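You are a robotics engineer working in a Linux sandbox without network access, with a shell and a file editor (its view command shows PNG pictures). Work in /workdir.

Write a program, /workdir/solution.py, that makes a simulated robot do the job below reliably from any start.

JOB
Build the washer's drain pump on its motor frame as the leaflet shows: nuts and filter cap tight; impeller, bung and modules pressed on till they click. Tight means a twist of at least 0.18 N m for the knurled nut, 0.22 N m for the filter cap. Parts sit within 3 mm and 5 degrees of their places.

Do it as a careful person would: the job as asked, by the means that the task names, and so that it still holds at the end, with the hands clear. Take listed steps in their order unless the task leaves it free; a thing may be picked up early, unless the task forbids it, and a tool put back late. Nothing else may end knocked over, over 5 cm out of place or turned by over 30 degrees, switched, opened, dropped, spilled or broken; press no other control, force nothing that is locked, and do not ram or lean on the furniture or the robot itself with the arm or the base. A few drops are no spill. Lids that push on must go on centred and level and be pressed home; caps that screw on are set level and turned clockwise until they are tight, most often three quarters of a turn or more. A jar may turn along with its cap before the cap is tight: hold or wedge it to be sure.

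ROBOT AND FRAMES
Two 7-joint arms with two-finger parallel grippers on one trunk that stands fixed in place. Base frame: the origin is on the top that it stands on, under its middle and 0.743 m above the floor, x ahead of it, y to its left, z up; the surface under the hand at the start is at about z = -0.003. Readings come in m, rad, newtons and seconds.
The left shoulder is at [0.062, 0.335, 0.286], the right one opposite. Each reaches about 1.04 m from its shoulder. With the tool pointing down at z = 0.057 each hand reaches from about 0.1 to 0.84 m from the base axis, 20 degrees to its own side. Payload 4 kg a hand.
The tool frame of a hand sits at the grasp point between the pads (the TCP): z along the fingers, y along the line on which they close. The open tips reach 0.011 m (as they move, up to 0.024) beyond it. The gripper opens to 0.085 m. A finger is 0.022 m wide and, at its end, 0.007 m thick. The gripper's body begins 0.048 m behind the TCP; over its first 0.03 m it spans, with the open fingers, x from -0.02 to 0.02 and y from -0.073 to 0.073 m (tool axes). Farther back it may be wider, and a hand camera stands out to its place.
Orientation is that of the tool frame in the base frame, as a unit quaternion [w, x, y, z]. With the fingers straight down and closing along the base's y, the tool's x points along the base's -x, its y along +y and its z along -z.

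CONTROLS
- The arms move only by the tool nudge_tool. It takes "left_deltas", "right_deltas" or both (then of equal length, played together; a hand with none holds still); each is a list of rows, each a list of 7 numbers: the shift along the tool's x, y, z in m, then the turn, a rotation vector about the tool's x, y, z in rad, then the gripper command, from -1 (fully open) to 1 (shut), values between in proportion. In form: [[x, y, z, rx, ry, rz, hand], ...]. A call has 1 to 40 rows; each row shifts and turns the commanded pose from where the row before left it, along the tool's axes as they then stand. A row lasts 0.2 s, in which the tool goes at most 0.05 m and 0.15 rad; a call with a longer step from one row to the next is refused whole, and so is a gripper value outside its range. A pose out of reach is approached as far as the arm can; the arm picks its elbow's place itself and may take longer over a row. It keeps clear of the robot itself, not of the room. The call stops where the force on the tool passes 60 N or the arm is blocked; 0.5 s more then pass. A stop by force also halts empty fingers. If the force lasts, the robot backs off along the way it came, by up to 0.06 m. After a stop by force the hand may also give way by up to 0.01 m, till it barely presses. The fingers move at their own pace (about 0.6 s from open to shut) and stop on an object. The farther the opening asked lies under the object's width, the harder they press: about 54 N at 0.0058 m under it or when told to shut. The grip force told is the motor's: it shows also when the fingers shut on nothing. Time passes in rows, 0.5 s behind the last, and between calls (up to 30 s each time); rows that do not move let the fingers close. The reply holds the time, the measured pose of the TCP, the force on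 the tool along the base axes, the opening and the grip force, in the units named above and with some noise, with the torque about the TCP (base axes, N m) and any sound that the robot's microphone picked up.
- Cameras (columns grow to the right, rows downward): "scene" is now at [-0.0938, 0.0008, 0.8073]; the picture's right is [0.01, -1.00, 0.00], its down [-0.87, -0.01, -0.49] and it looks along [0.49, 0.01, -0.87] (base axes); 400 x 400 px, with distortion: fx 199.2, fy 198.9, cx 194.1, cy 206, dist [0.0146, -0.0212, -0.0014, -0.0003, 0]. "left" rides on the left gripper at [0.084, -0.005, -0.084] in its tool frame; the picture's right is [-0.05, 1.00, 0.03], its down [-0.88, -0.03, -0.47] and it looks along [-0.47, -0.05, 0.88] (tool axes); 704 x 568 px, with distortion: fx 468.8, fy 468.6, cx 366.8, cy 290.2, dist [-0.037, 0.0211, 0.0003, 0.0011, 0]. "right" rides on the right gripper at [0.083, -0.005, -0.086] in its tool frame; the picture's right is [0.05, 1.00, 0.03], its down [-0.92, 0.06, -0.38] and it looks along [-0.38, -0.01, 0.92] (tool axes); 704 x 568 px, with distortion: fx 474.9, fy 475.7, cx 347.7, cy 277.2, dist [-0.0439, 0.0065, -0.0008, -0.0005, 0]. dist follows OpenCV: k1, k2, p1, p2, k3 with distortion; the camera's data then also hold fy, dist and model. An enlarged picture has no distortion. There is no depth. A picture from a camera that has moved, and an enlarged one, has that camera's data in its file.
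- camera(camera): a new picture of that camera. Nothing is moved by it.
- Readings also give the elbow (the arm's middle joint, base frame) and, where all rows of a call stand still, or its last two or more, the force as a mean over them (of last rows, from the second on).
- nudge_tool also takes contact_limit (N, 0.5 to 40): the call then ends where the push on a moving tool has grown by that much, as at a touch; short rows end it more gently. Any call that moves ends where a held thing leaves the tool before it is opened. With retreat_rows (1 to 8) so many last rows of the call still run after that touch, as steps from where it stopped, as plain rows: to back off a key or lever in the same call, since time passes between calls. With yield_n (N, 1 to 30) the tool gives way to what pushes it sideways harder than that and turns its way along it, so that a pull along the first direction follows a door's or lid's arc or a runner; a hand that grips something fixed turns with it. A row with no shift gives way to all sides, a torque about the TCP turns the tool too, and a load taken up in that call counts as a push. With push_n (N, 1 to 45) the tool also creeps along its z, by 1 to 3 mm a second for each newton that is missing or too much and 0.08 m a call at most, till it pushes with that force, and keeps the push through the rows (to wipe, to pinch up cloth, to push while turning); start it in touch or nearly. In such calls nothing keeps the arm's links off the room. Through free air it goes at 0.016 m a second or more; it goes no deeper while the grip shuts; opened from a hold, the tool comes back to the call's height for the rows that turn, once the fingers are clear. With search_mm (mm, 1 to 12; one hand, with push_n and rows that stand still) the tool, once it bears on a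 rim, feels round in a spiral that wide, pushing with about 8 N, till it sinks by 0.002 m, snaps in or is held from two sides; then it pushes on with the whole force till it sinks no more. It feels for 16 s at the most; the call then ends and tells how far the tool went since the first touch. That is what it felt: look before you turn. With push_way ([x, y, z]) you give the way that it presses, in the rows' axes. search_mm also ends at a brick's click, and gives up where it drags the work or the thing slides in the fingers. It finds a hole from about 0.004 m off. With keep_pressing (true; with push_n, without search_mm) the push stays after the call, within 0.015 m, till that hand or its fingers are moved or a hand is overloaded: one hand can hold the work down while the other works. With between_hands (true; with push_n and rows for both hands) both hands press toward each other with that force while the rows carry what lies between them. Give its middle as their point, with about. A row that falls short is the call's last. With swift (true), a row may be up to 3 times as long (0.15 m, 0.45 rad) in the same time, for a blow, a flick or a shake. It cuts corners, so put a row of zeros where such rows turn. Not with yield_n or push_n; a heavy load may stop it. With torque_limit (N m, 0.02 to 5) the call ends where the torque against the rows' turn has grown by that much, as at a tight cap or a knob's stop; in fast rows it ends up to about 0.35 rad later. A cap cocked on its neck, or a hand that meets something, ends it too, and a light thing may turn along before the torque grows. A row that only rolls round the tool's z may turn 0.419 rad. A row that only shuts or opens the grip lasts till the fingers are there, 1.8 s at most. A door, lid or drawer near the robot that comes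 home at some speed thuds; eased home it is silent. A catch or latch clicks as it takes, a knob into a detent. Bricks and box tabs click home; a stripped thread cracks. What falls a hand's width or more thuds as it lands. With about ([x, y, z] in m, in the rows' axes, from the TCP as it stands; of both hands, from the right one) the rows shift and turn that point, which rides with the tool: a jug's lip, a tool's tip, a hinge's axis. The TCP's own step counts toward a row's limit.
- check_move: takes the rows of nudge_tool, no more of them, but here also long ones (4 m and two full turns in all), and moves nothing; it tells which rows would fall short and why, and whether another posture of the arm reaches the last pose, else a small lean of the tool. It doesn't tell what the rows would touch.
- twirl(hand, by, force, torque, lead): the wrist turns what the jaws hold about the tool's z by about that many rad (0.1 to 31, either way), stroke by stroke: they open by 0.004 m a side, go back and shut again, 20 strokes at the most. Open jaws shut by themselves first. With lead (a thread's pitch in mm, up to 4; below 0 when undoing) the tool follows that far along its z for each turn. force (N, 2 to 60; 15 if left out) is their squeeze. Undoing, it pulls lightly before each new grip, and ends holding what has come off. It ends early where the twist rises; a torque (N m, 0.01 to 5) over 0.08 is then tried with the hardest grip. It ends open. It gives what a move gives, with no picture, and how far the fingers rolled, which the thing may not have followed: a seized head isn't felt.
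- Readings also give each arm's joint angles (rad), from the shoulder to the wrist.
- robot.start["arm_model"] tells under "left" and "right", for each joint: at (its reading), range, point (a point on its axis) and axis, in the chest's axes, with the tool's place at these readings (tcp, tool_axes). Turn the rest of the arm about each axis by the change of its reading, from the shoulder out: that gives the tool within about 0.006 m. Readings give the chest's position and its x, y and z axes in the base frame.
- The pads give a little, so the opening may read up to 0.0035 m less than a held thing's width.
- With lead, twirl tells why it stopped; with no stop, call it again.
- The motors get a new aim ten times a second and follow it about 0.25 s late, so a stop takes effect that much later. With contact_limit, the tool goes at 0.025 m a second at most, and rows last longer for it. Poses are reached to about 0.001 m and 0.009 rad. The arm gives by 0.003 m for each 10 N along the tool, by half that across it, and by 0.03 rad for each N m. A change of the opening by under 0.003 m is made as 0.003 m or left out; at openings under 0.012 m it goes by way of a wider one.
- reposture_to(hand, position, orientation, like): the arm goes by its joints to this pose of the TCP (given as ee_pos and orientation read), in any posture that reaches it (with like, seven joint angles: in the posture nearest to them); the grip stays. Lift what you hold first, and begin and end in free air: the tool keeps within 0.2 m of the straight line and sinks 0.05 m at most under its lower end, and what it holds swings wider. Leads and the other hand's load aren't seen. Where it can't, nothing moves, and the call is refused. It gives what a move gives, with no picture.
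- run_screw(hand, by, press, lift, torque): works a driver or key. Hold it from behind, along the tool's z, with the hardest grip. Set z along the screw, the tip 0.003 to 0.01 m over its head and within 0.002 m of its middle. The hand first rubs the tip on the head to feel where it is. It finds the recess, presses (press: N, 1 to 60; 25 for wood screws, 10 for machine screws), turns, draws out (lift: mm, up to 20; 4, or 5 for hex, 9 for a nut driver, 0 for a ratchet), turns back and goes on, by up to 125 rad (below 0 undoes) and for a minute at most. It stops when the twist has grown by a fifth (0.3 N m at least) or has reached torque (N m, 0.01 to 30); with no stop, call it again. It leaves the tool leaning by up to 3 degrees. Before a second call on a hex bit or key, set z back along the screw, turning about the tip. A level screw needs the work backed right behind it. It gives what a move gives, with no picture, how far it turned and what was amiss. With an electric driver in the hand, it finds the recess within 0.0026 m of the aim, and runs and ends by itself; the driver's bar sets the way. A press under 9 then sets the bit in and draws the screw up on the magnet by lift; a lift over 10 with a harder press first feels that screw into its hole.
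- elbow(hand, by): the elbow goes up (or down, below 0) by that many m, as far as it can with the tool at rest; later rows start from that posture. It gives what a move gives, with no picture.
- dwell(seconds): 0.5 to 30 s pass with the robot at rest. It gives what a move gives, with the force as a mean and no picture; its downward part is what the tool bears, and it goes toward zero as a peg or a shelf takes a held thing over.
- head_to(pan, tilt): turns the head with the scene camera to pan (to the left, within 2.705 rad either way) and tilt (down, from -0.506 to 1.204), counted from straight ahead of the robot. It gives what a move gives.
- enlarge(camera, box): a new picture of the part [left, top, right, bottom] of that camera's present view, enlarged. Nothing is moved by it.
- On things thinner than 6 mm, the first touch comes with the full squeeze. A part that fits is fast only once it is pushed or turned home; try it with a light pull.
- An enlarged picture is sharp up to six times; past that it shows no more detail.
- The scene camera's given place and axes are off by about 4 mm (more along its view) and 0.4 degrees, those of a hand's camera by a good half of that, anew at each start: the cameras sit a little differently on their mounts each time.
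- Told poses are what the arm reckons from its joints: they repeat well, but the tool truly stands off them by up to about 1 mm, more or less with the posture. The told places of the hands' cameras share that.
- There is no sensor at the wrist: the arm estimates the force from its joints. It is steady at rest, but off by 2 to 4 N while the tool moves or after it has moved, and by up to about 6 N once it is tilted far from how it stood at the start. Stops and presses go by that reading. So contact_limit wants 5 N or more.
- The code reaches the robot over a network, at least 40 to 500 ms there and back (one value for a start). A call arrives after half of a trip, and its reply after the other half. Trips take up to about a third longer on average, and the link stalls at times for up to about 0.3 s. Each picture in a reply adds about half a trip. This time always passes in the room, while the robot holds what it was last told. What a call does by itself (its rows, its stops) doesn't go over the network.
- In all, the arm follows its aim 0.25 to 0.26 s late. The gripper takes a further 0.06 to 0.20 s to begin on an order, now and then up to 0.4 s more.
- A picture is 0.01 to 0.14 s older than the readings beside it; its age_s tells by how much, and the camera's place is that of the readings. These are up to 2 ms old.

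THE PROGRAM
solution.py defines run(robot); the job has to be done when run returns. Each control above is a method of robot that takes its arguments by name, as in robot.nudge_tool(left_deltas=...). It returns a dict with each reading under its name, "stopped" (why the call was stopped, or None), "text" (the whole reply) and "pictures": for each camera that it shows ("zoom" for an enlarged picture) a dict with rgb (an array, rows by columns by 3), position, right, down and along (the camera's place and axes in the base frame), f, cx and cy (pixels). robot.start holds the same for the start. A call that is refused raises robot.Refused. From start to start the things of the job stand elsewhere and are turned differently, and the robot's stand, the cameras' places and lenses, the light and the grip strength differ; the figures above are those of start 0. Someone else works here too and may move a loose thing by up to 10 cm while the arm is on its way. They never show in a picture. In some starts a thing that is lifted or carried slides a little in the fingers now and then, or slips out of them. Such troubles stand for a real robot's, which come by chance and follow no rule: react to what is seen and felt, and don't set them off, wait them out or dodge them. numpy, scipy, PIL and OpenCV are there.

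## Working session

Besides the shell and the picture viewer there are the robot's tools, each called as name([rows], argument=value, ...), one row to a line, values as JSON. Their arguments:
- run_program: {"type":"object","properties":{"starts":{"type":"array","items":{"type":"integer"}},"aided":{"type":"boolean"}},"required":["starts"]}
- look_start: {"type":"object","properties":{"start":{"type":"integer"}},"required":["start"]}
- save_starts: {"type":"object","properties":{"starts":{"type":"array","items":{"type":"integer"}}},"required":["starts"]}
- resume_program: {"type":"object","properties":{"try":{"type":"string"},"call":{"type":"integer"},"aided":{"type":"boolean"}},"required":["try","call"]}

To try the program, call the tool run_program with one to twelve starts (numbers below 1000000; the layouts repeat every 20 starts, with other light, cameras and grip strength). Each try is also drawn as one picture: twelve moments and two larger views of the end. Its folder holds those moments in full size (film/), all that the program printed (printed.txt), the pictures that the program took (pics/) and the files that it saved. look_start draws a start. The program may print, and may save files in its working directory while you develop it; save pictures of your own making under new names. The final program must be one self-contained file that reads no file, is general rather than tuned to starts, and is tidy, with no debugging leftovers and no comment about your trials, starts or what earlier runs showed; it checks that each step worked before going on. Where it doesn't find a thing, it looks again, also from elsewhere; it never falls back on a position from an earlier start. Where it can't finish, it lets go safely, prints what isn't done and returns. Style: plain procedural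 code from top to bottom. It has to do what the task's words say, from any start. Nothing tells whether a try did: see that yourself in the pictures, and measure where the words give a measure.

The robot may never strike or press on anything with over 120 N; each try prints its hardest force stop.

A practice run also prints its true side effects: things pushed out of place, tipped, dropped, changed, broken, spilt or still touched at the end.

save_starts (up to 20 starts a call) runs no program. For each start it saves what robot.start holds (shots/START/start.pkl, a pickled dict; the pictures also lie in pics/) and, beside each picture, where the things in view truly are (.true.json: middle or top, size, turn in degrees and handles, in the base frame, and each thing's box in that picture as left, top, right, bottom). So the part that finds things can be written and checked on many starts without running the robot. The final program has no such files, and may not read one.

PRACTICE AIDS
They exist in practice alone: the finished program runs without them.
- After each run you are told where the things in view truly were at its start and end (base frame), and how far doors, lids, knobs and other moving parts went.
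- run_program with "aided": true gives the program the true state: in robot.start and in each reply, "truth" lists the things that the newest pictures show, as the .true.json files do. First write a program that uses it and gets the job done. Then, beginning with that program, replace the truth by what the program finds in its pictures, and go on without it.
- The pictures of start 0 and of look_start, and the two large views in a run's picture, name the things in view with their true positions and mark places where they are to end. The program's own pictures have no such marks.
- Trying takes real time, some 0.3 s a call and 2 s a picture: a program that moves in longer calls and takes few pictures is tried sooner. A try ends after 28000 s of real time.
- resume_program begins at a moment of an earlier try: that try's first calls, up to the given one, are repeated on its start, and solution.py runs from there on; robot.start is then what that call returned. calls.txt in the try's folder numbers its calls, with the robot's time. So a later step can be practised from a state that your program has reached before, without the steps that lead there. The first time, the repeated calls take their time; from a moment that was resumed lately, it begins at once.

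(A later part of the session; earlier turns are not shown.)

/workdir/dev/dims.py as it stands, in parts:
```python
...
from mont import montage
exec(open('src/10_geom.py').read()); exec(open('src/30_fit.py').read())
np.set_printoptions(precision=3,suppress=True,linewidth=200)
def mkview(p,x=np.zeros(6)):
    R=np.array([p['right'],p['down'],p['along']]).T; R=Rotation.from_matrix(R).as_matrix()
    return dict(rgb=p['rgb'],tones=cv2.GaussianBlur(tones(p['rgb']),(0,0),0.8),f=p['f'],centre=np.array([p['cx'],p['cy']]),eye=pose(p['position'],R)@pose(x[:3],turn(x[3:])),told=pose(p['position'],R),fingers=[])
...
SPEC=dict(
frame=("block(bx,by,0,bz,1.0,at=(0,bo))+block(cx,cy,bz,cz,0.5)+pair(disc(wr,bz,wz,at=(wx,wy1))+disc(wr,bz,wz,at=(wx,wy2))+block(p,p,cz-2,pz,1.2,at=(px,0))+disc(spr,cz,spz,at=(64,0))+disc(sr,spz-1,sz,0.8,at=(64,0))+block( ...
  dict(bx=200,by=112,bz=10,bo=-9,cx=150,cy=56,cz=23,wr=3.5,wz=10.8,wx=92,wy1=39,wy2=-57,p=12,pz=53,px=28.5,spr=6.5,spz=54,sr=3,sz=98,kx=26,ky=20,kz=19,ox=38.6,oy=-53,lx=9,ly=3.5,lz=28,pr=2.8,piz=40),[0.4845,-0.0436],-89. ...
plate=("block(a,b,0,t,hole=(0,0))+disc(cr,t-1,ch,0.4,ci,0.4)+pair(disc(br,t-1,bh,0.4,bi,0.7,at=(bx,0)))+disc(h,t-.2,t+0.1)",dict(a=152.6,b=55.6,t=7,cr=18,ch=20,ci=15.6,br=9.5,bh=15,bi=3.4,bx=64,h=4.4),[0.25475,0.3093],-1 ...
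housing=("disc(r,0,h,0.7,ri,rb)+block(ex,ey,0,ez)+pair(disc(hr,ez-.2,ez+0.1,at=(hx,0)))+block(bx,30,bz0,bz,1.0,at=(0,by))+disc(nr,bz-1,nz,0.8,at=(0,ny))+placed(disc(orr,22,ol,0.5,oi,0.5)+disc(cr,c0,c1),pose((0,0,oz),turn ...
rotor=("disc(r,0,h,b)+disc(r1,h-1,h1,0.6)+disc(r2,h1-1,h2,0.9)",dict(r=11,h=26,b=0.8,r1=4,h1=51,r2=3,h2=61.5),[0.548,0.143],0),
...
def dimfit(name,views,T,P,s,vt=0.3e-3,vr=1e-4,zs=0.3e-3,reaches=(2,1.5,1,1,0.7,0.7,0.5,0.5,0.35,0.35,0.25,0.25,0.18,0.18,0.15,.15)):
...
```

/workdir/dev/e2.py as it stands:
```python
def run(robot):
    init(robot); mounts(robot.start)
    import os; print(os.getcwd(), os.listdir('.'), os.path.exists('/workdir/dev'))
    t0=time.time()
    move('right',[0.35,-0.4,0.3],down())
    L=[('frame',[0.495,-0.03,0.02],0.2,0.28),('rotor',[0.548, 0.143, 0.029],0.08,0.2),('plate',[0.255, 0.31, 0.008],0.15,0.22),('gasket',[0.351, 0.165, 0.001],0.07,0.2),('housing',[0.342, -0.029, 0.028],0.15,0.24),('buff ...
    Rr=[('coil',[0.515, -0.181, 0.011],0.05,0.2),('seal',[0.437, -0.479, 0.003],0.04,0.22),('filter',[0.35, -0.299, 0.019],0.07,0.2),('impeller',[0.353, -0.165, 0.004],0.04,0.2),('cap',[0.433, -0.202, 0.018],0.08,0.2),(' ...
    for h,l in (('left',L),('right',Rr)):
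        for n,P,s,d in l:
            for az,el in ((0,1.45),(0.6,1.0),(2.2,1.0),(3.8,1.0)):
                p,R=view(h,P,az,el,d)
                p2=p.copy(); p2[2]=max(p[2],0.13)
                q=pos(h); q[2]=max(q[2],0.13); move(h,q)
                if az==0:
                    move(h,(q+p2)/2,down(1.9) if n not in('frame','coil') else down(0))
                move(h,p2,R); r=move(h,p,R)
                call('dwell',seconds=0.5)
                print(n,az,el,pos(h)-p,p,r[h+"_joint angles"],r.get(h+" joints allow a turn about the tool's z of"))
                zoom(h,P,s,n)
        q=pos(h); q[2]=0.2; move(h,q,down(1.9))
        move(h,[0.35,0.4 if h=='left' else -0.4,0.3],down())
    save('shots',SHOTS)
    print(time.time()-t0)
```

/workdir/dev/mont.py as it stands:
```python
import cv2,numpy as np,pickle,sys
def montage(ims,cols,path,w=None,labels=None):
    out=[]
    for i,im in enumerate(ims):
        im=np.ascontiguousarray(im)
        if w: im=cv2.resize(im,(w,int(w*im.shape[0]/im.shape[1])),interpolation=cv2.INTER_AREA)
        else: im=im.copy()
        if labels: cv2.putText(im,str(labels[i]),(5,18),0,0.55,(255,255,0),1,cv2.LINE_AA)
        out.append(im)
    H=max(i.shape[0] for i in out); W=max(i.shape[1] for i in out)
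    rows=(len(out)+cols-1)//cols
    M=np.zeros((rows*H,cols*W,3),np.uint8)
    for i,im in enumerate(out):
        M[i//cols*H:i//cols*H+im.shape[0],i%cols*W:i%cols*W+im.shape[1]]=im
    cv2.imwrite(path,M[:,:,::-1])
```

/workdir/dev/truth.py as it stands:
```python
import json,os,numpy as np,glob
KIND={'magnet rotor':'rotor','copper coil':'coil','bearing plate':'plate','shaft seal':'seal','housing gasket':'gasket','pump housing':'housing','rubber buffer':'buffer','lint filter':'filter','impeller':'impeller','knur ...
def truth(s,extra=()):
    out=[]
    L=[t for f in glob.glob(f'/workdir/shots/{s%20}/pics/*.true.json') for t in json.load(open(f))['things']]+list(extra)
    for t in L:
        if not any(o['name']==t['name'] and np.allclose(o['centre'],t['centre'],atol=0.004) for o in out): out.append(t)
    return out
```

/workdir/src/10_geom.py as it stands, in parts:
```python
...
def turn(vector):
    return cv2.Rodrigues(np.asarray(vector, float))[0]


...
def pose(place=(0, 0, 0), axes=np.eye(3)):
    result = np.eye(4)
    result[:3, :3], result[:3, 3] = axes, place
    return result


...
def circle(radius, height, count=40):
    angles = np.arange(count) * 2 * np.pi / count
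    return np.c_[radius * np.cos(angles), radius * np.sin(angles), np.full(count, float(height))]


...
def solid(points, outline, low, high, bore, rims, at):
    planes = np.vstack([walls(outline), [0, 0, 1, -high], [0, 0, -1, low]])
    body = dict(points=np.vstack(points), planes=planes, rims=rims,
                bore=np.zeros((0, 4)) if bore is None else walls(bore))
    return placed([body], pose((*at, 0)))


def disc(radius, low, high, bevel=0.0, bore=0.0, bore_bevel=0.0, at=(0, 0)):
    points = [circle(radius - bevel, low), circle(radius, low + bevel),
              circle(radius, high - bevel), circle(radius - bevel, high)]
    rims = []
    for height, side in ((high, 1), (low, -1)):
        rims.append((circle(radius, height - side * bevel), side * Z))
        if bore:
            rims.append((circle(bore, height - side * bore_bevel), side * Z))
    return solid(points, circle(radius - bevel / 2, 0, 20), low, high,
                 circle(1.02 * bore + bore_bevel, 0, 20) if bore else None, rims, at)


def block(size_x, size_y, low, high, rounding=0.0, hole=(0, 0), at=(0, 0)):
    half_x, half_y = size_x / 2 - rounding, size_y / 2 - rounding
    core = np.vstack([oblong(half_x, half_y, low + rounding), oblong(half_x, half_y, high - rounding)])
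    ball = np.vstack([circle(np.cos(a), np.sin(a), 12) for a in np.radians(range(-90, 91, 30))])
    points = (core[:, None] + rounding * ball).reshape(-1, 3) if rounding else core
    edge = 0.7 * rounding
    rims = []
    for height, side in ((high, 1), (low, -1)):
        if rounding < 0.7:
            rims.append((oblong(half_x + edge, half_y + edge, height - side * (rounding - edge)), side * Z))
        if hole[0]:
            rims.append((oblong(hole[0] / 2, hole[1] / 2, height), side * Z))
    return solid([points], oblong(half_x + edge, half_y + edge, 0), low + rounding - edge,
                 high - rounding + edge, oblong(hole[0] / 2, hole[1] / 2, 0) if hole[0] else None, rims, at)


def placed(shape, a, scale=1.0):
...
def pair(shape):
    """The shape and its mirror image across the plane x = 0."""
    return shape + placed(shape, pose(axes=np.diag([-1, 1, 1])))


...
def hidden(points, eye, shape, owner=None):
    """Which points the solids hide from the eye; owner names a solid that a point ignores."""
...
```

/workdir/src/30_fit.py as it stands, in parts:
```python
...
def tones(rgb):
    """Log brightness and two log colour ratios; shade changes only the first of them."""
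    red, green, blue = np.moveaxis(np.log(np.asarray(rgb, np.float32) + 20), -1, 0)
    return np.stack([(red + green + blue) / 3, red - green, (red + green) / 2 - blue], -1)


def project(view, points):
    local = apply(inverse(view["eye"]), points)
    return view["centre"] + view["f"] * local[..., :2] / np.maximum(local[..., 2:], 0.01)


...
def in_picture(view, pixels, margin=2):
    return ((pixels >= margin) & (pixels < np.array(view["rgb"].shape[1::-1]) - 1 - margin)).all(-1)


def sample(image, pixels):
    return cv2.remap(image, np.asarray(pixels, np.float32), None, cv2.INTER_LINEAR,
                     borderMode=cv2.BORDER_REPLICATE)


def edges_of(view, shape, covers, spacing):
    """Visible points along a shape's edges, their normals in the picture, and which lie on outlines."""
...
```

View /workdir/tmp/a.png

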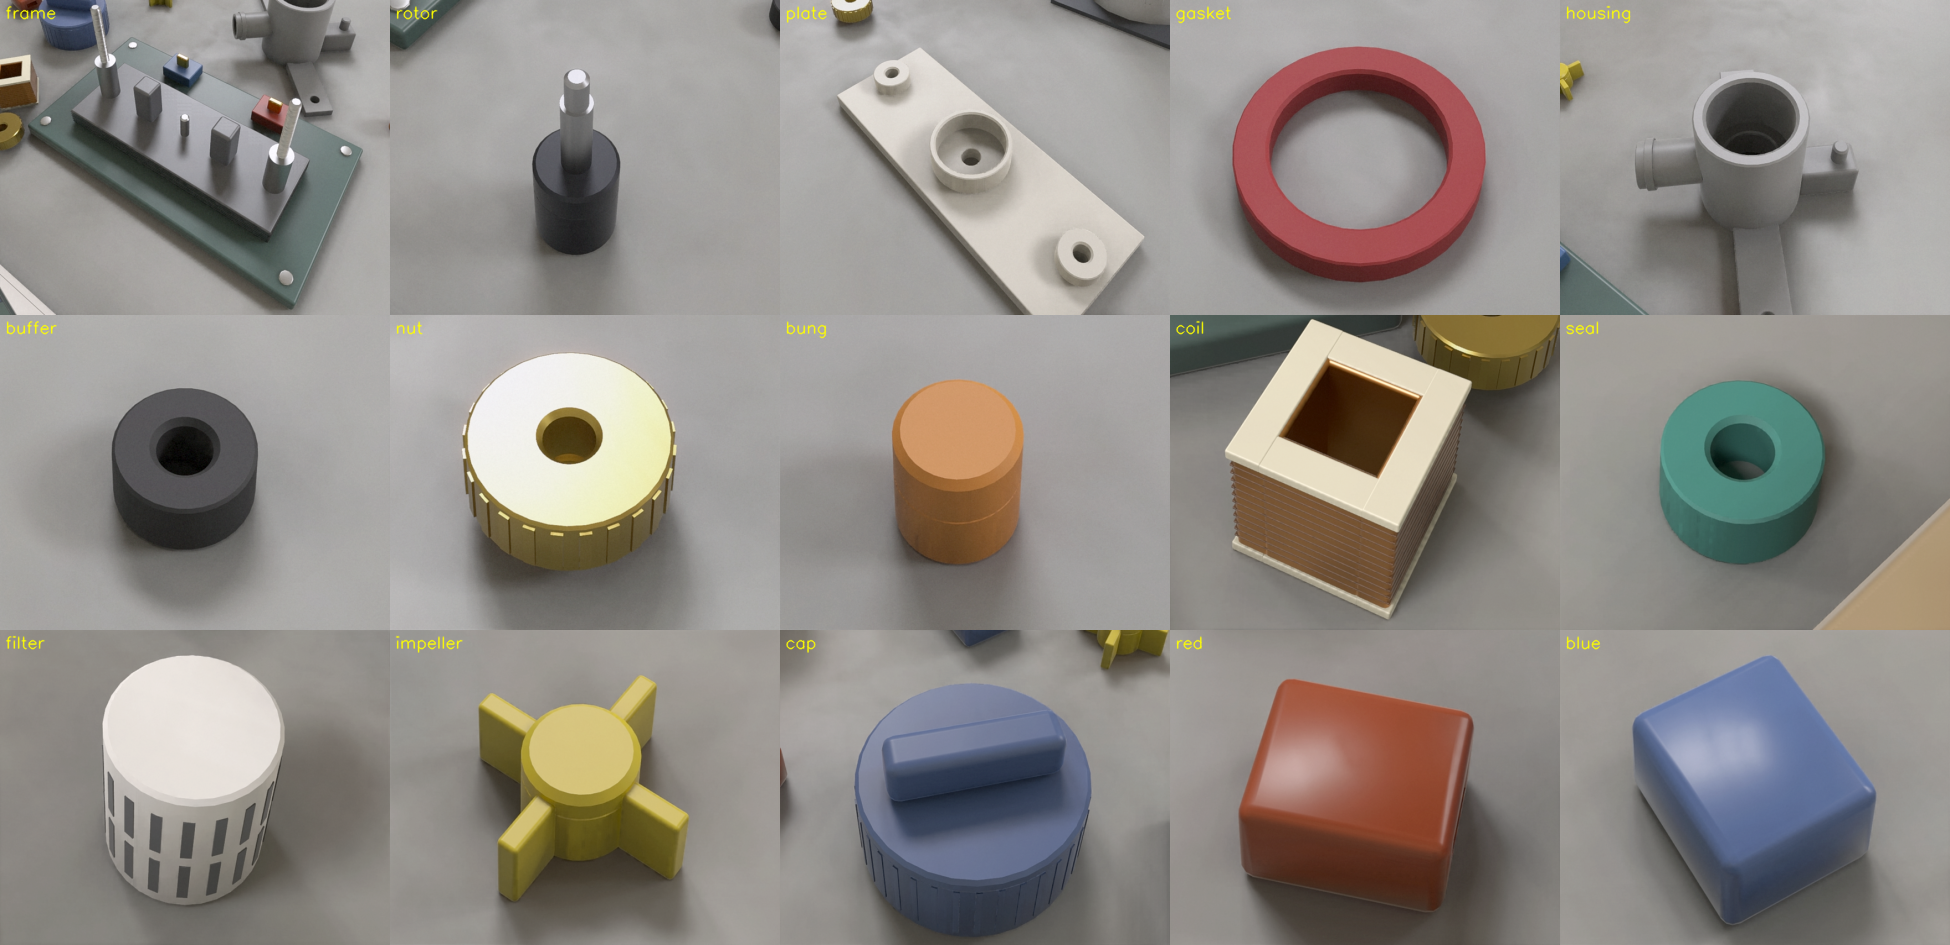

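```bash
cd /workdir && cat > dev/dims2.py <<'EOF'
import sys; names=sys.argv[1:]; sys.argv=sys.argv[:1]
__name__='x'
exec(open('dev/dims.py').read())
TR=pickle.load(open('tmp/trim0.pkl','rb'))
def U(n,e,P): SPEC[n]=(e,P)+SPEC[n][2:]
U('frame',"block(bx,by,0,bz,1.0,at=(0,bo))+block(cx,cy,bz,cz,0.5)+pair(disc(wr,bz,wz,at=(wx,wy1))+disc(wr,bz,wz,at=(wx,wy2))+block(p,p,cz-2,pz,1.2,at=(px,0))+disc(spr,cz,spz,at=(sx,0))+disc(sr,spz-1,sz,0.8,at=(sx,0))+block(kx,ky,bz,kz,1.0,at=(ox,oy))+block(lx,ly,kz-1,lz,0.7,at=(ox,oy)))+disc(pr,cz-1,piz,0.8)",
 dict(sx=66,bx=209.5,by=117.6,bz=10,bo=-9,cx=156,cy=58,cz=24,wr=3.7,wz=11.3,wx=95,wy1=40,wy2=-58,p=13.4,pz=54.5,px=30,spr=7,spz=56.3,sr=3,sz=102,kx=26,ky=20,kz=20,ox=40,oy=-55,lx=9.3,ly=3.5,lz=30,pr=3,piz=42))
U('plate',"block(a,b,0,t)+disc(cr,t-1,ch,0.5,ci,0.8)+pair(disc(br,t-1,bh,0.5,bi,0.9,at=(bx,0)))",dict(a=158,b=58,t=7.6,cr=19.5,ch=20.5,ci=16.3,br=10,bh=16,bi=3.55,bx=66))
U('housing',"disc(r,0,h,0.5,ri,0.9)+block(ex,ey,0,ez)+pair(disc(hr,ez-1.1,ez-0.9,at=(hx,0)))+block(bx,30,bz0,bz,1.0,at=(0,by))+disc(nr,bz-1,nz,0.8,at=(0,ny))+placed(disc(orr,22,ol,0.5)+disc(cr,c0,c1),pose((0,0,oz),turn(-X*np.pi/2)))",dict(r=26,h=62,ri=19.9,ex=155.4,ey=21.7,ez=5.8,hr=3.7,hx=66,bx=18,bz0=2,bz=19.5,by=-37.5,nr=4,nz=29.6,ny=-45,orr=11,ol=53.5,cr=12,c0=46,c1=49,oz=30))
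U('rotor',"disc(r,0,h,1)+disc(r1,h-1,h1,0.5)+disc(r2,h1-1,h2,0.9)",dict(r=11.5,h=28,r1=4,h1=54.5,r2=3,h2=64))
for n,P in dict(gasket=dict(r=28,h=7.3,ri=19.9),buffer=dict(r=9,h=9,ri=3.5),seal=dict(r=11,h=11,ri=4.3)).items(): U(n,"disc(r,0,h,0.5,ri,0.9)",P)
U('nut',"disc(r,h0,h,0.5,ri,0.9)",dict(r=13,h0=4.5,h=15,ri=3.4))
U('bung',"disc(r,0,h,1)",dict(r=8,h=18)); U('filter',"disc(r,0,h,1)",dict(r=19,h=45))
U('coil',"block(a,a,0,t,0.3,(i,i))+block(c,c,t,h-t,0.3,(j,j))+block(a,a,h-t,h,0.3,(i,i))",dict(a=28,c=27,t=1.8,h=28,i=16,j=15))
U('impeller',"disc(r,0,h,1)+block(l,t,z0,z1,0.6)+block(t,l,z0,z1,0.6)",dict(r=7.5,h=14,l=31,t=3,z0=0.6,z1=12.7))
U('cap',"disc(r,0,h,1)+block(l,t,h,z1,2.0)",dict(r=29.5,h=28.5,l=43.5,t=12,z1=42))
for n in('red','blue'): U(n,"block(a,c,0,b,rr)",dict(a=22,b=15,c=26,rr=1.9))
S=pickle.load(open('runs/005_start0/shots.pkl','rb'))
L=pickle.load(open('runs/007_start0/shots.pkl','rb'))
ims=[]
for name in names or SPEC:
    views=[mkview(p) for p in S if p['tag']==name]
    for v,p in zip(views,[p for p in S if p['tag']==name]): v['eye']=v['eye']@TR[p['hand']]
    if name=='frame':
        views=[v for v in L if v['tag']=='frame']
        for v in views: v['tones']=cv2.GaussianBlur(tones(v['rgb']),(0,0),0.8); v['eye']=v['eye']@TR[v['cam']]
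    T=pose([*SPEC[name][2],-0.0029],turn(Z*np.radians(SPEC[name][3])))
    P,Ts=dimfit(name,views,T,SPEC[name][1],0.989,zs=0.15e-3,reaches=(1.5,1,0.7,0.5,0.5,0.35,0.35,0.25,0.25,0.18,0.18,0.15,.12,.12))
EOF
time python dev/dims2.py; python -c "
import sys;sys.path.insert(0,'dev')
from truth import *
import collections
R=collections.defaultdict(list)
for s in range(20):
    T=truth(s)
    pl=[t for t in T if t['name']=='bearing plate']
    if not pl: continue
    sc=max(pl[0]['size'])/0.158
    for t in T: R[t['name']].append(np.array(t['size'])/sc*1000)
for k,v in R.items(): print(k,len(v),np.round(np.mean(v,0),2),np.round(np.std(v,0),2))
"
```

```text
frame sx=66.19 bx=209.84 by=117.80 bz=9.74 bo=-9.16 cx=156.23 cy=58.16 cz=23.65 wr=3.70 wz=11.14 wx=95.29 wy1=40.01 wy2=-58.35 p=13.09 pz=53.79 px=29.68 spr=7.01 spz=56.10 sr=3.00 sz=101.39 kx=26.09 ky=20.02 kz=20.11 ox=40.16 oy=-55.28 lx=9.36 ly=3.52 lz=30.05 pr=2.94 piz=41.58 G [-0.074  0.472  0.11  -4.272] D 0.8474824411317318
plate a=158.47 b=58.01 t=7.74 cr=19.48 ch=20.95 ci=16.79 br=9.87 bh=16.31 bi=3.54 bx=66.24 G [ 0.028  0.156  0.007 -1.512] D 0.2890652487948877
housing r=26.05 h=61.73 ri=19.93 ex=156.03 ey=21.78 ez=5.79 hr=3.70? hx=66.00? bx=18.23 bz0=1.51 bz=19.34 by=-37.57 nr=3.94 nz=29.64 ny=-45.04 orr=11.07 ol=53.69 cr=12.11 c0=45.95 c1=49.26 oz=30.25 G [ 0.465 -0.111 -0.003 -0.357] D 0.3599617515703635
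rotor r=11.48 h=29.70 r1=4.04 h1=55.32 r2=3.02 h2=64.71 G [  0.681  -0.666  -0.121 -56.816] D 0.47274947885275004
gasket r=28.06 h=8.02 ri=20.01 G [-0.257 -0.13  -0.097 -2.171] D 0.2610295094087293
buffer r=9.04 h=9.34 ri=3.56 G [-0.372 -0.179  0.011  2.052] D 0.2068529266385249
seal r=11.04 h=11.33 ri=4.36 G [-0.375  0.091 -0.038  9.159] D 0.20338907913754042
nut r=13.07 h0=4.59? h=14.87? ri=3.38 G [ 0.247 -0.274 -0.001 -6.656] D 0.24261168124430585
bung r=8.02 h=18.70 G [  0.575  -0.288  -0.138 -53.607] D 0.372562236121927
filter r=18.94 h=44.45 G [ 0.202  0.341  0.064 19.555] D 0.5312665448863422
coil a=28.30 c=27.23 t=1.82 h=28.04 i=16.43 j=16.31 G [-0.441  0.46   0.009 -0.319] D 0.2885081790133562
impeller r=7.55 h=14.64 l=31.01 t=3.02 z0=0.60 z1=12.69 G [-0.549  0.065 -0.104  2.431] D 0.43386072626224287
cap r=29.50 h=28.75 l=43.38 t=11.96 z1=42.38 G [ 0.393  0.861 -0.118  0.665] D 0.3189685955132882
red a=22.01 b=14.95 c=25.98 rr=1.94 G [ 0.568  0.705 -0.003  0.954] D 0.43947723596703075
blue a=21.83 b=15.12 c=25.88 rr=1.85 G [ 0.249  0.767 -0.021  7.184] D 0.40912441409006084
real	0m13.171s
user	0m19.646s
sys	0m0.307s
Traceback (most recent call last):
  File "<string>", line 11, in <module>
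    for t in T: R[t['name']].append(np.array(t['size'])/sc*1000)
                                             ~^^^^^^^^
KeyError: 'size'
```

```bash
cd /workdir && python -c "
import sys;sys.path.insert(0,'dev')
from truth import *
import collections,pickle,os
R=collections.defaultdict(list)
for s in range(20):
    ex=pickle.load(open(f'runs/008_start{s}/shots.pkl','rb'))[1] if os.path.exists(f'runs/008_start{s}/shots.pkl') else []
    T=[t for t in truth(s,ex) if 'size' in t]
    pl=[t for t in T if t['name']=='bearing plate']
    if not pl: continue
    sc=max(pl[0]['size'])/0.158
    print(s,round(sc,3),end='; ')
    for t in T: R[t['name']].append(np.array(t['size'])/sc*1000)
print()
for k,v in R.items(): print(k,len(v),np.round(np.mean(v,0),2),np.round(np.std(v,0),2))
print([t for t in truth(3) if 'size' not in t][:3])
"
```

```text
0 0.987; 1 0.937; 2 0.981; 3 0.93; 4 0.943; 5 0.962; 6 0.943; 7 0.93; 8 0.968; 9 0.93; 10 0.981; 11 0.975; 12 0.987; 13 0.956; 14 0.956; 15 0.981; 16 0.968; 17 0.93; 18 0.924; 19 0.943; 
magnet rotor 20 [23.02 23.02 63.98] [0.35 0.35 0.33]
copper coil 39 [26.99 26.99 27.93] [0.34 0.34 0.3 ]
bearing plate 20 [158.    58.07  21.14] [0.   0.28 0.35]
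shaft seal 19 [22.09 22.09 11.01] [0.37 0.37 0.32]
pump housing 20 [156.01 107.51  62.05] [0.31 0.34 0.33]
rubber buffer 36 [18.12 18.12  8.92] [0.28 0.28 0.35]
lint filter 20 [37.56 37.56 44.94] [0.28 0.28 0.33]
impeller 20 [31.03 31.03 14.02] [0.29 0.29 0.28]
knurled nut 40 [26.   26.   15.01] [0.34 0.34 0.28]
filter cap 20 [59.07 59.07 41.96] [0.28 0.28 0.29]
drain bung 19 [16.   16.   18.09] [0.28 0.28 0.28]
cut-out module 20 [22.08 15.01 26.  ] [0.37 0.28 0.34]
capacitor module 10 [21.97 14.89 26.04] [0.31 0.31 0.34]
drive belt pack 2 [162.7  223.28  61.75] [0.46 9.08 0.82]
drain hose pack 2 [162.7  223.28  61.75] [0.46 9.08 0.82]
leaflet 3 [423.87 194.53 267.97] [1.91 1.22 1.11]
inlet valve pack 2 [160.04 194.17  93.63] [4.16 5.19 1.38]
door seal pack 2 [160.04 194.17  93.63] [4.16 5.19 1.38]
ribbed rest 2 [116.05  71.49  12.43] [2.45 1.27 0.04]
[{'name': 'housing gasket', 'centre': [0.345, 0.546, -0.001], 'corners': [[0.333, 0.568, -0.004], [0.321, 0.54, -0.004], [0.353, 0.523, -0.004], [0.368, 0.557, -0.004]], 'top_z': 0.002, 'box': [116, 175, 127, 186]}]
```

```bash
cd /workdir && python - <<'EOF'
import re
s=open('src/10_geom.py').read()
old=s[s.index("def disc("):s.index("def block(")]
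new='''def disc(radius, low, high, bevel=0.0, bore=0.0, at=(0, 0)):
    points = [circle(radius - bevel, low), circle(radius, low + bevel),
              circle(radius, high - bevel), circle(radius - bevel, high)]
    rims = []
    for height, side in ((high, 1), (low, -1)):
        rings = {(radius, bevel), (radius - bevel, 0.0)} | ({(bore, 0.9), (bore + 0.9, 0.0)} if bore else set())
        rims += [(circle(size, height - side * sunk), side * Z) for size, sunk in sorted(rings)]
    return solid(points, circle(radius - bevel / 2, 0, 20), low, high,
                 circle(1.02 * bore + 0.9, 0, 20) if bore else None, rims, at)


'''
open('src/10_geom.py','w').write(s.replace(old,new))
EOF
cat > src/20_parts.py <<'EOF'
# ---------------------------------------------------------------- the kit
# Sizes are in mm at scale 1. Each part stands on z = 0 the way up that it is fitted. The
# frame's x runs to the right along its length, its y to the back, away from the sockets.

def ring(radius, bore, height):
    return disc(radius, 0, height, 0.5, bore)


SHAPES = {
    "frame": (block(209.2, 117.4, 0, 10, 1, at=(0, -9.1)) + block(156, 58, 10, 24, 0.5) + disc(3, 23, 42, 0.9)
              + pair(disc(3.7, 10, 11.3, at=(95, 40)) + disc(3.7, 10, 11.3, at=(95, -58.1))
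                     + block(13, 13, 22, 54, 1.2, at=(29.7, 0)) + disc(7, 24, 56, at=(66, 0))
                     + disc(3, 55, 101.5, 0.8, at=(66, 0)) + block(26, 20, 10, 20, 1, at=(40, -55))
                     + block(9.3, 3.5, 19, 30, 0.7, at=(40, -55)))),
    "rotor": disc(11.5, 0, 29, 1) + disc(4, 28, 55, 0.5) + disc(3, 54, 64, 0.9),
    "coil": (block(28.2, 28.2, 0, 1.8, 0.3, (16.3, 16.3)) + block(27.1, 27.1, 1.8, 26.2, 0.3, (16.3, 16.3))
             + block(28.2, 28.2, 26.2, 28, 0.3, (16.3, 16.3))),
    "plate": block(158, 58, 0, 8, 0.3) + disc(19.4, 7, 21, 0.5, 16.6) + pair(disc(10, 7, 16, 0.5, 3.5, at=(66, 0))),
    "gasket": ring(28, 20, 8),
    "seal": ring(11, 4.3, 11),
    "impeller": disc(7.5, 0, 14, 1) + block(31, 3, 0.6, 12.6, 0.7) + block(3, 31, 0.6, 12.6, 0.7),
    "housing": (ring(26, 19.9, 62) + block(156, 22, 0, 6, 0.3) + pair(disc(3.9, 5.9, 6.1, at=(66, 0)))
                + block(18, 30, 1.5, 19.4, 1, at=(0, -37.5)) + disc(4, 18, 29.5, 0.8, at=(0, -45))
                + placed(disc(11, 22, 53.5, 0.5) + disc(12, 46, 49), pose(30 * Z, turn(-np.pi / 2 * X)))),
    "buffer": ring(9, 3.5, 9),
    "nut": disc(13, 4.5, 15, 0.5, 3.4) + disc(7, 0, 5, 0.5, 3.4),
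    "filter": disc(18.8, 0, 45, 1),
    "cap": disc(29.5, 0, 28, 1) + block(43.3, 12, 27, 42, 2),
    "capacitor": block(22, 15, 0, 26, 1.9),
    "cut-out": block(22, 15, 0, 26, 1.9),
    "bung": disc(8, 0, 18, 1),
}


EOF
cat > dev/lib.py <<'EOF'
import sys,pickle,json,os,re,glob,time
sys.path.insert(0,'/workdir/dev')
from mont import montage
from truth import truth,KIND
for _f in sorted(glob.glob('/workdir/src/*.py')): exec(compile(open(_f).read(),_f,'exec'))
np.set_printoptions(precision=3,suppress=True,linewidth=200)
cv2.setNumThreads(1)
def overlay(v,shape,covers=[],sp=1e-3,gamma=0.75,k=1,im=None,col=(0,255,0)):
    if im is None:
        im=(((v['rgb']/255.)**gamma)*255).astype(np.uint8)
        im=cv2.resize(im,None,fx=k,fy=k,interpolation=cv2.INTER_CUBIC)
    if not shape: return im
    pts,n,o=edges_of(v,shape,list(covers),sp)
    for p,oo in zip(project(v,pts),o):
        p=(p+0.5)*k-0.5
        cv2.circle(im,(int(p[0]*16),int(p[1]*16)),10,col if oo else (255,0,255),-1,cv2.LINE_AA,4)
    return im
SCALE=[0.992,0.937,0.981,0.93,0.943,0.962,0.943,0.93,0.968,0.93,0.981,0.975,0.987,0.956,0.956,0.981,0.968,0.93,0.924,0.943]
EOF
cat > dev/col0.py <<'EOF'
exec(open('/workdir/dev/lib.py').read())
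# rough colour statistics at true centres
import collections
R=collections.defaultdict(list)
for s in (1,2,3,4,8,10,11,14,15,16):
    L,T=pickle.load(open(f'runs/008_start{s}/shots.pkl','rb')); T=truth(s,T)
    for v in L:
        tn=cv2.GaussianBlur(tones(v['rgb']),(0,0),0.8)
        G=np.stack(np.meshgrid(np.arange(0.15,0.6,0.01),np.arange(-0.45,0.45,0.01),[0.]),-1).reshape(-1,3)
        px=project(v,G); ok=in_picture(v,px)&~hidden(G,v['eye'][:3,3],v['fingers'])
        if ok.sum()<300: continue
        bg=np.median(sample(tn,px[ok][None])[0],0)
        R['table'].append(np.r_[bg,s,v['tag']=='scene'])
        for t in T:
            if t['name'] not in KIND: continue
            k=KIND[t['name']]; c=np.array(t['centre'])
            if k=='gasket': c=c+[0.023,0,0.002]
            if k=='plate': a=np.radians(t['yaw']); c=c+0.04*np.array([np.cos(a),np.sin(a),0])
            P=c+circle(0.004,0,6)*(k!='gasket')
            px=project(v,P)
            if in_picture(v,px,10).all() and not hidden(P,v['eye'][:3,3],v['fingers']).any():
                R[k].append(np.r_[np.median(sample(tn,px[None])[0],0)-bg,s,v['tag']=='scene'])
for k,v in R.items():
    v=np.array(v); print(f'{k:10s}',len(v),*[np.percentile(v[:,i],[5,50,95]).round(2) for i in range(3)])
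v=np.array(R['table'])
for s in np.unique(v[:,3]): print(s,v[(v[:,3]==s)][[0,1,2,-2,-1],:3].round(2).tolist())
EOF
python dev/col0.py
```

```text
table      104 [4.75 4.96 5.18] [-0.02  0.03  0.09] [0.03 0.1  0.22]
rotor      33 [-0.9  -0.66 -0.33] [-0.01  0.01  0.02] [-0.11 -0.03  0.04]
coil       83 [-1.6  -0.45  0.29] [0.03 0.17 0.45] [0.05 0.2  0.43]
plate      42 [0.18 0.37 0.56] [-0.03  0.05  0.06] [0.02 0.07 0.17]
seal       46 [-0.72 -0.39 -0.13] [-0.68 -0.57 -0.36] [-0.34 -0.28 -0.13]
gasket     39 [-0.55 -0.34 -0.12] [0.46 0.72 1.05] [0.16 0.29 0.47]
housing    42 [-1.76 -0.8  -0.02] [-0.03  0.01  0.05] [-0.07 -0.    0.08]
buffer     92 [-1.07 -0.88 -0.46] [-0.01  0.01  0.03] [-0.09 -0.03  0.02]
filter     41 [0.11 0.44 0.57] [-0.04  0.01  0.04] [-0.06  0.01  0.05]
impeller   45 [-0.32 -0.02  0.18] [0.04 0.14 0.24] [0.2  0.86 1.18]
nut        81 [-0.72 -0.43  0.32] [-0.    0.25  0.4 ] [0.1  0.84 1.25]
cap        43 [-0.77 -0.38 -0.18] [-0.38 -0.27 -0.21] [-0.62 -0.49 -0.4 ]
bung       44 [-0.44 -0.17  0.09] [0.27 0.42 0.52] [0.43 0.74 1.06]
cut-out    48 [-0.6  -0.48 -0.07] [0.52 0.79 1.04] [0.28 0.48 0.83]
capacitor  18 [-0.42 -0.19 -0.12] [-0.35 -0.25 -0.12] [-0.58 -0.46 -0.34]
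1.0 [[4.849999904632568, 0.07999999821186066, 0.11999999731779099], [4.980000019073486, 0.03999999910593033, 0.05999999865889549], [4.869999885559082, 0.029999999329447746, 0.05999999865889549], [4.989999771118164, 0.05000000074505806, 0.07000000029802322], [4.96999979019165, 0.05999999865889549, 0.07999999821186066]]
2.0 [[4.730000019073486, 0.029999999329447746, 0.1599999964237213], [4.75, 0.05000000074505806, 0.1899999976158142], [4.769999980926514, 0.05000000074505806, 0.18000000715255737], [4.889999866485596, 0.029999999329447746, 0.1599999964237213], [4.840000152587891, 0.029999999329447746, 0.17000000178813934]]
3.0 [[4.960000038146973, -0.05999999865889549, 0.029999999329447746], [5.03000020980835, 0.18000000715255737, 0.3700000047683716], [4.980000019073486, 0.05999999865889549, 0.12999999523162842], [5.090000152587891, -0.009999999776482582, 0.07000000029802322], [5.130000114440918, -0.0, 0.07999999821186066]]
4.0 [[4.78000020980835, 0.07999999821186066, 0.09000000357627869], [5.019999980926514, 0.23999999463558197, 0.5299999713897705], [4.849999904632568, 0.05999999865889549, 0.07999999821186066], [4.940000057220459, 0.07999999821186066, 0.07999999821186066], [4.869999885559082, 0.09000000357627869, 0.07999999821186066]]
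8.0 [[5.070000171661377, 0.019999999552965164, 0.17000000178813934], [5.079999923706055, -0.019999999552965164, 0.14000000059604645], [5.070000171661377, -0.019999999552965164, 0.14000000059604645], [5.150000095367432, -0.019999999552965164, 0.14000000059604645], [5.119999885559082, -0.009999999776482582, 0.1599999964237213]]
10.0 [[4.980000019073486, 0.029999999329447746, 0.05999999865889549], [5.079999923706055, 0.07000000029802322, 0.09000000357627869], [5.059999942779541, 0.05999999865889549, 0.09000000357627869], [4.829999923706055, -0.03999999910593033, -0.009999999776482582], [4.860000133514404, -0.029999999329447746, -0.009999999776482582]]
11.0 [[4.900000095367432, 0.10000000149011612, 0.25999999046325684], [4.96999979019165, 0.05999999865889549, 0.23000000417232513], [4.989999771118164, 0.05999999865889549, 0.2199999988079071], [4.909999847412109, 0.05000000074505806, 0.2199999988079071], [4.849999904632568, 0.05000000074505806, 0.2199999988079071]]
14.0 [[4.96999979019165, 0.019999999552965164, 0.10999999940395355], [5.010000228881836, 0.019999999552965164, 0.11999999731779099], [5.03000020980835, 0.009999999776482582, 0.10000000149011612], [5.210000038146973, 0.029999999329447746, 0.10000000149011612], [5.25, 0.029999999329447746, 0.10000000149011612]]
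15.0 [[4.929999828338623, -0.009999999776482582, 0.10999999940395355], [5.25, -0.009999999776482582, 0.07999999821186066], [5.010000228881836, -0.0, 0.09000000357627869], [4.869999885559082, 0.009999999776482582, 0.12999999523162842], [4.900000095367432, 0.009999999776482582, 0.14000000059604645]]
16.0 [[4.769999980926514, 0.019999999552965164, 0.05000000074505806], [4.699999809265137, 0.05999999865889549, 0.10999999940395355], [4.75, 0.05999999865889549, 0.10999999940395355], [4.909999847412109, 0.019999999552965164, 0.03999999910593033], [4.889999866485596, 0.019999999552965164, 0.05000000074505806]]
```

```bash
cd /workdir && cat > dev/t1.py <<'EOF'
exec(open('/workdir/dev/lib.py').read())
ims=[]
for s in (1,2,3,4,8,10,11,14,15,16):
    L,T=pickle.load(open(f'runs/008_start{s}/shots.pkl','rb')); T=truth(s,T)
    for t in T:
        if t['name']=='leaflet': print(s,t)
    ims.append(L[0]['rgb'])
montage(ims,5,'tmp/a.png',390)
EOF
python dev/t1.py
```

```text
4 {'name': 'leaflet', 'centre': [0.663, 0.065, 0.125], 'size': [0.399, 0.183, 0.252], 'yaw': -91.0, 'tilt': 0, 'foot_top_z': [-0.001, 0.251]}
8 {'name': 'leaflet', 'centre': [0.703, -0.089, 0.124], 'size': [0.413, 0.19, 0.261], 'yaw': -84.0, 'tilt': 0, 'foot_top_z': [-0.007, 0.254], 'box': [149, 87, 231, 160]}
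```

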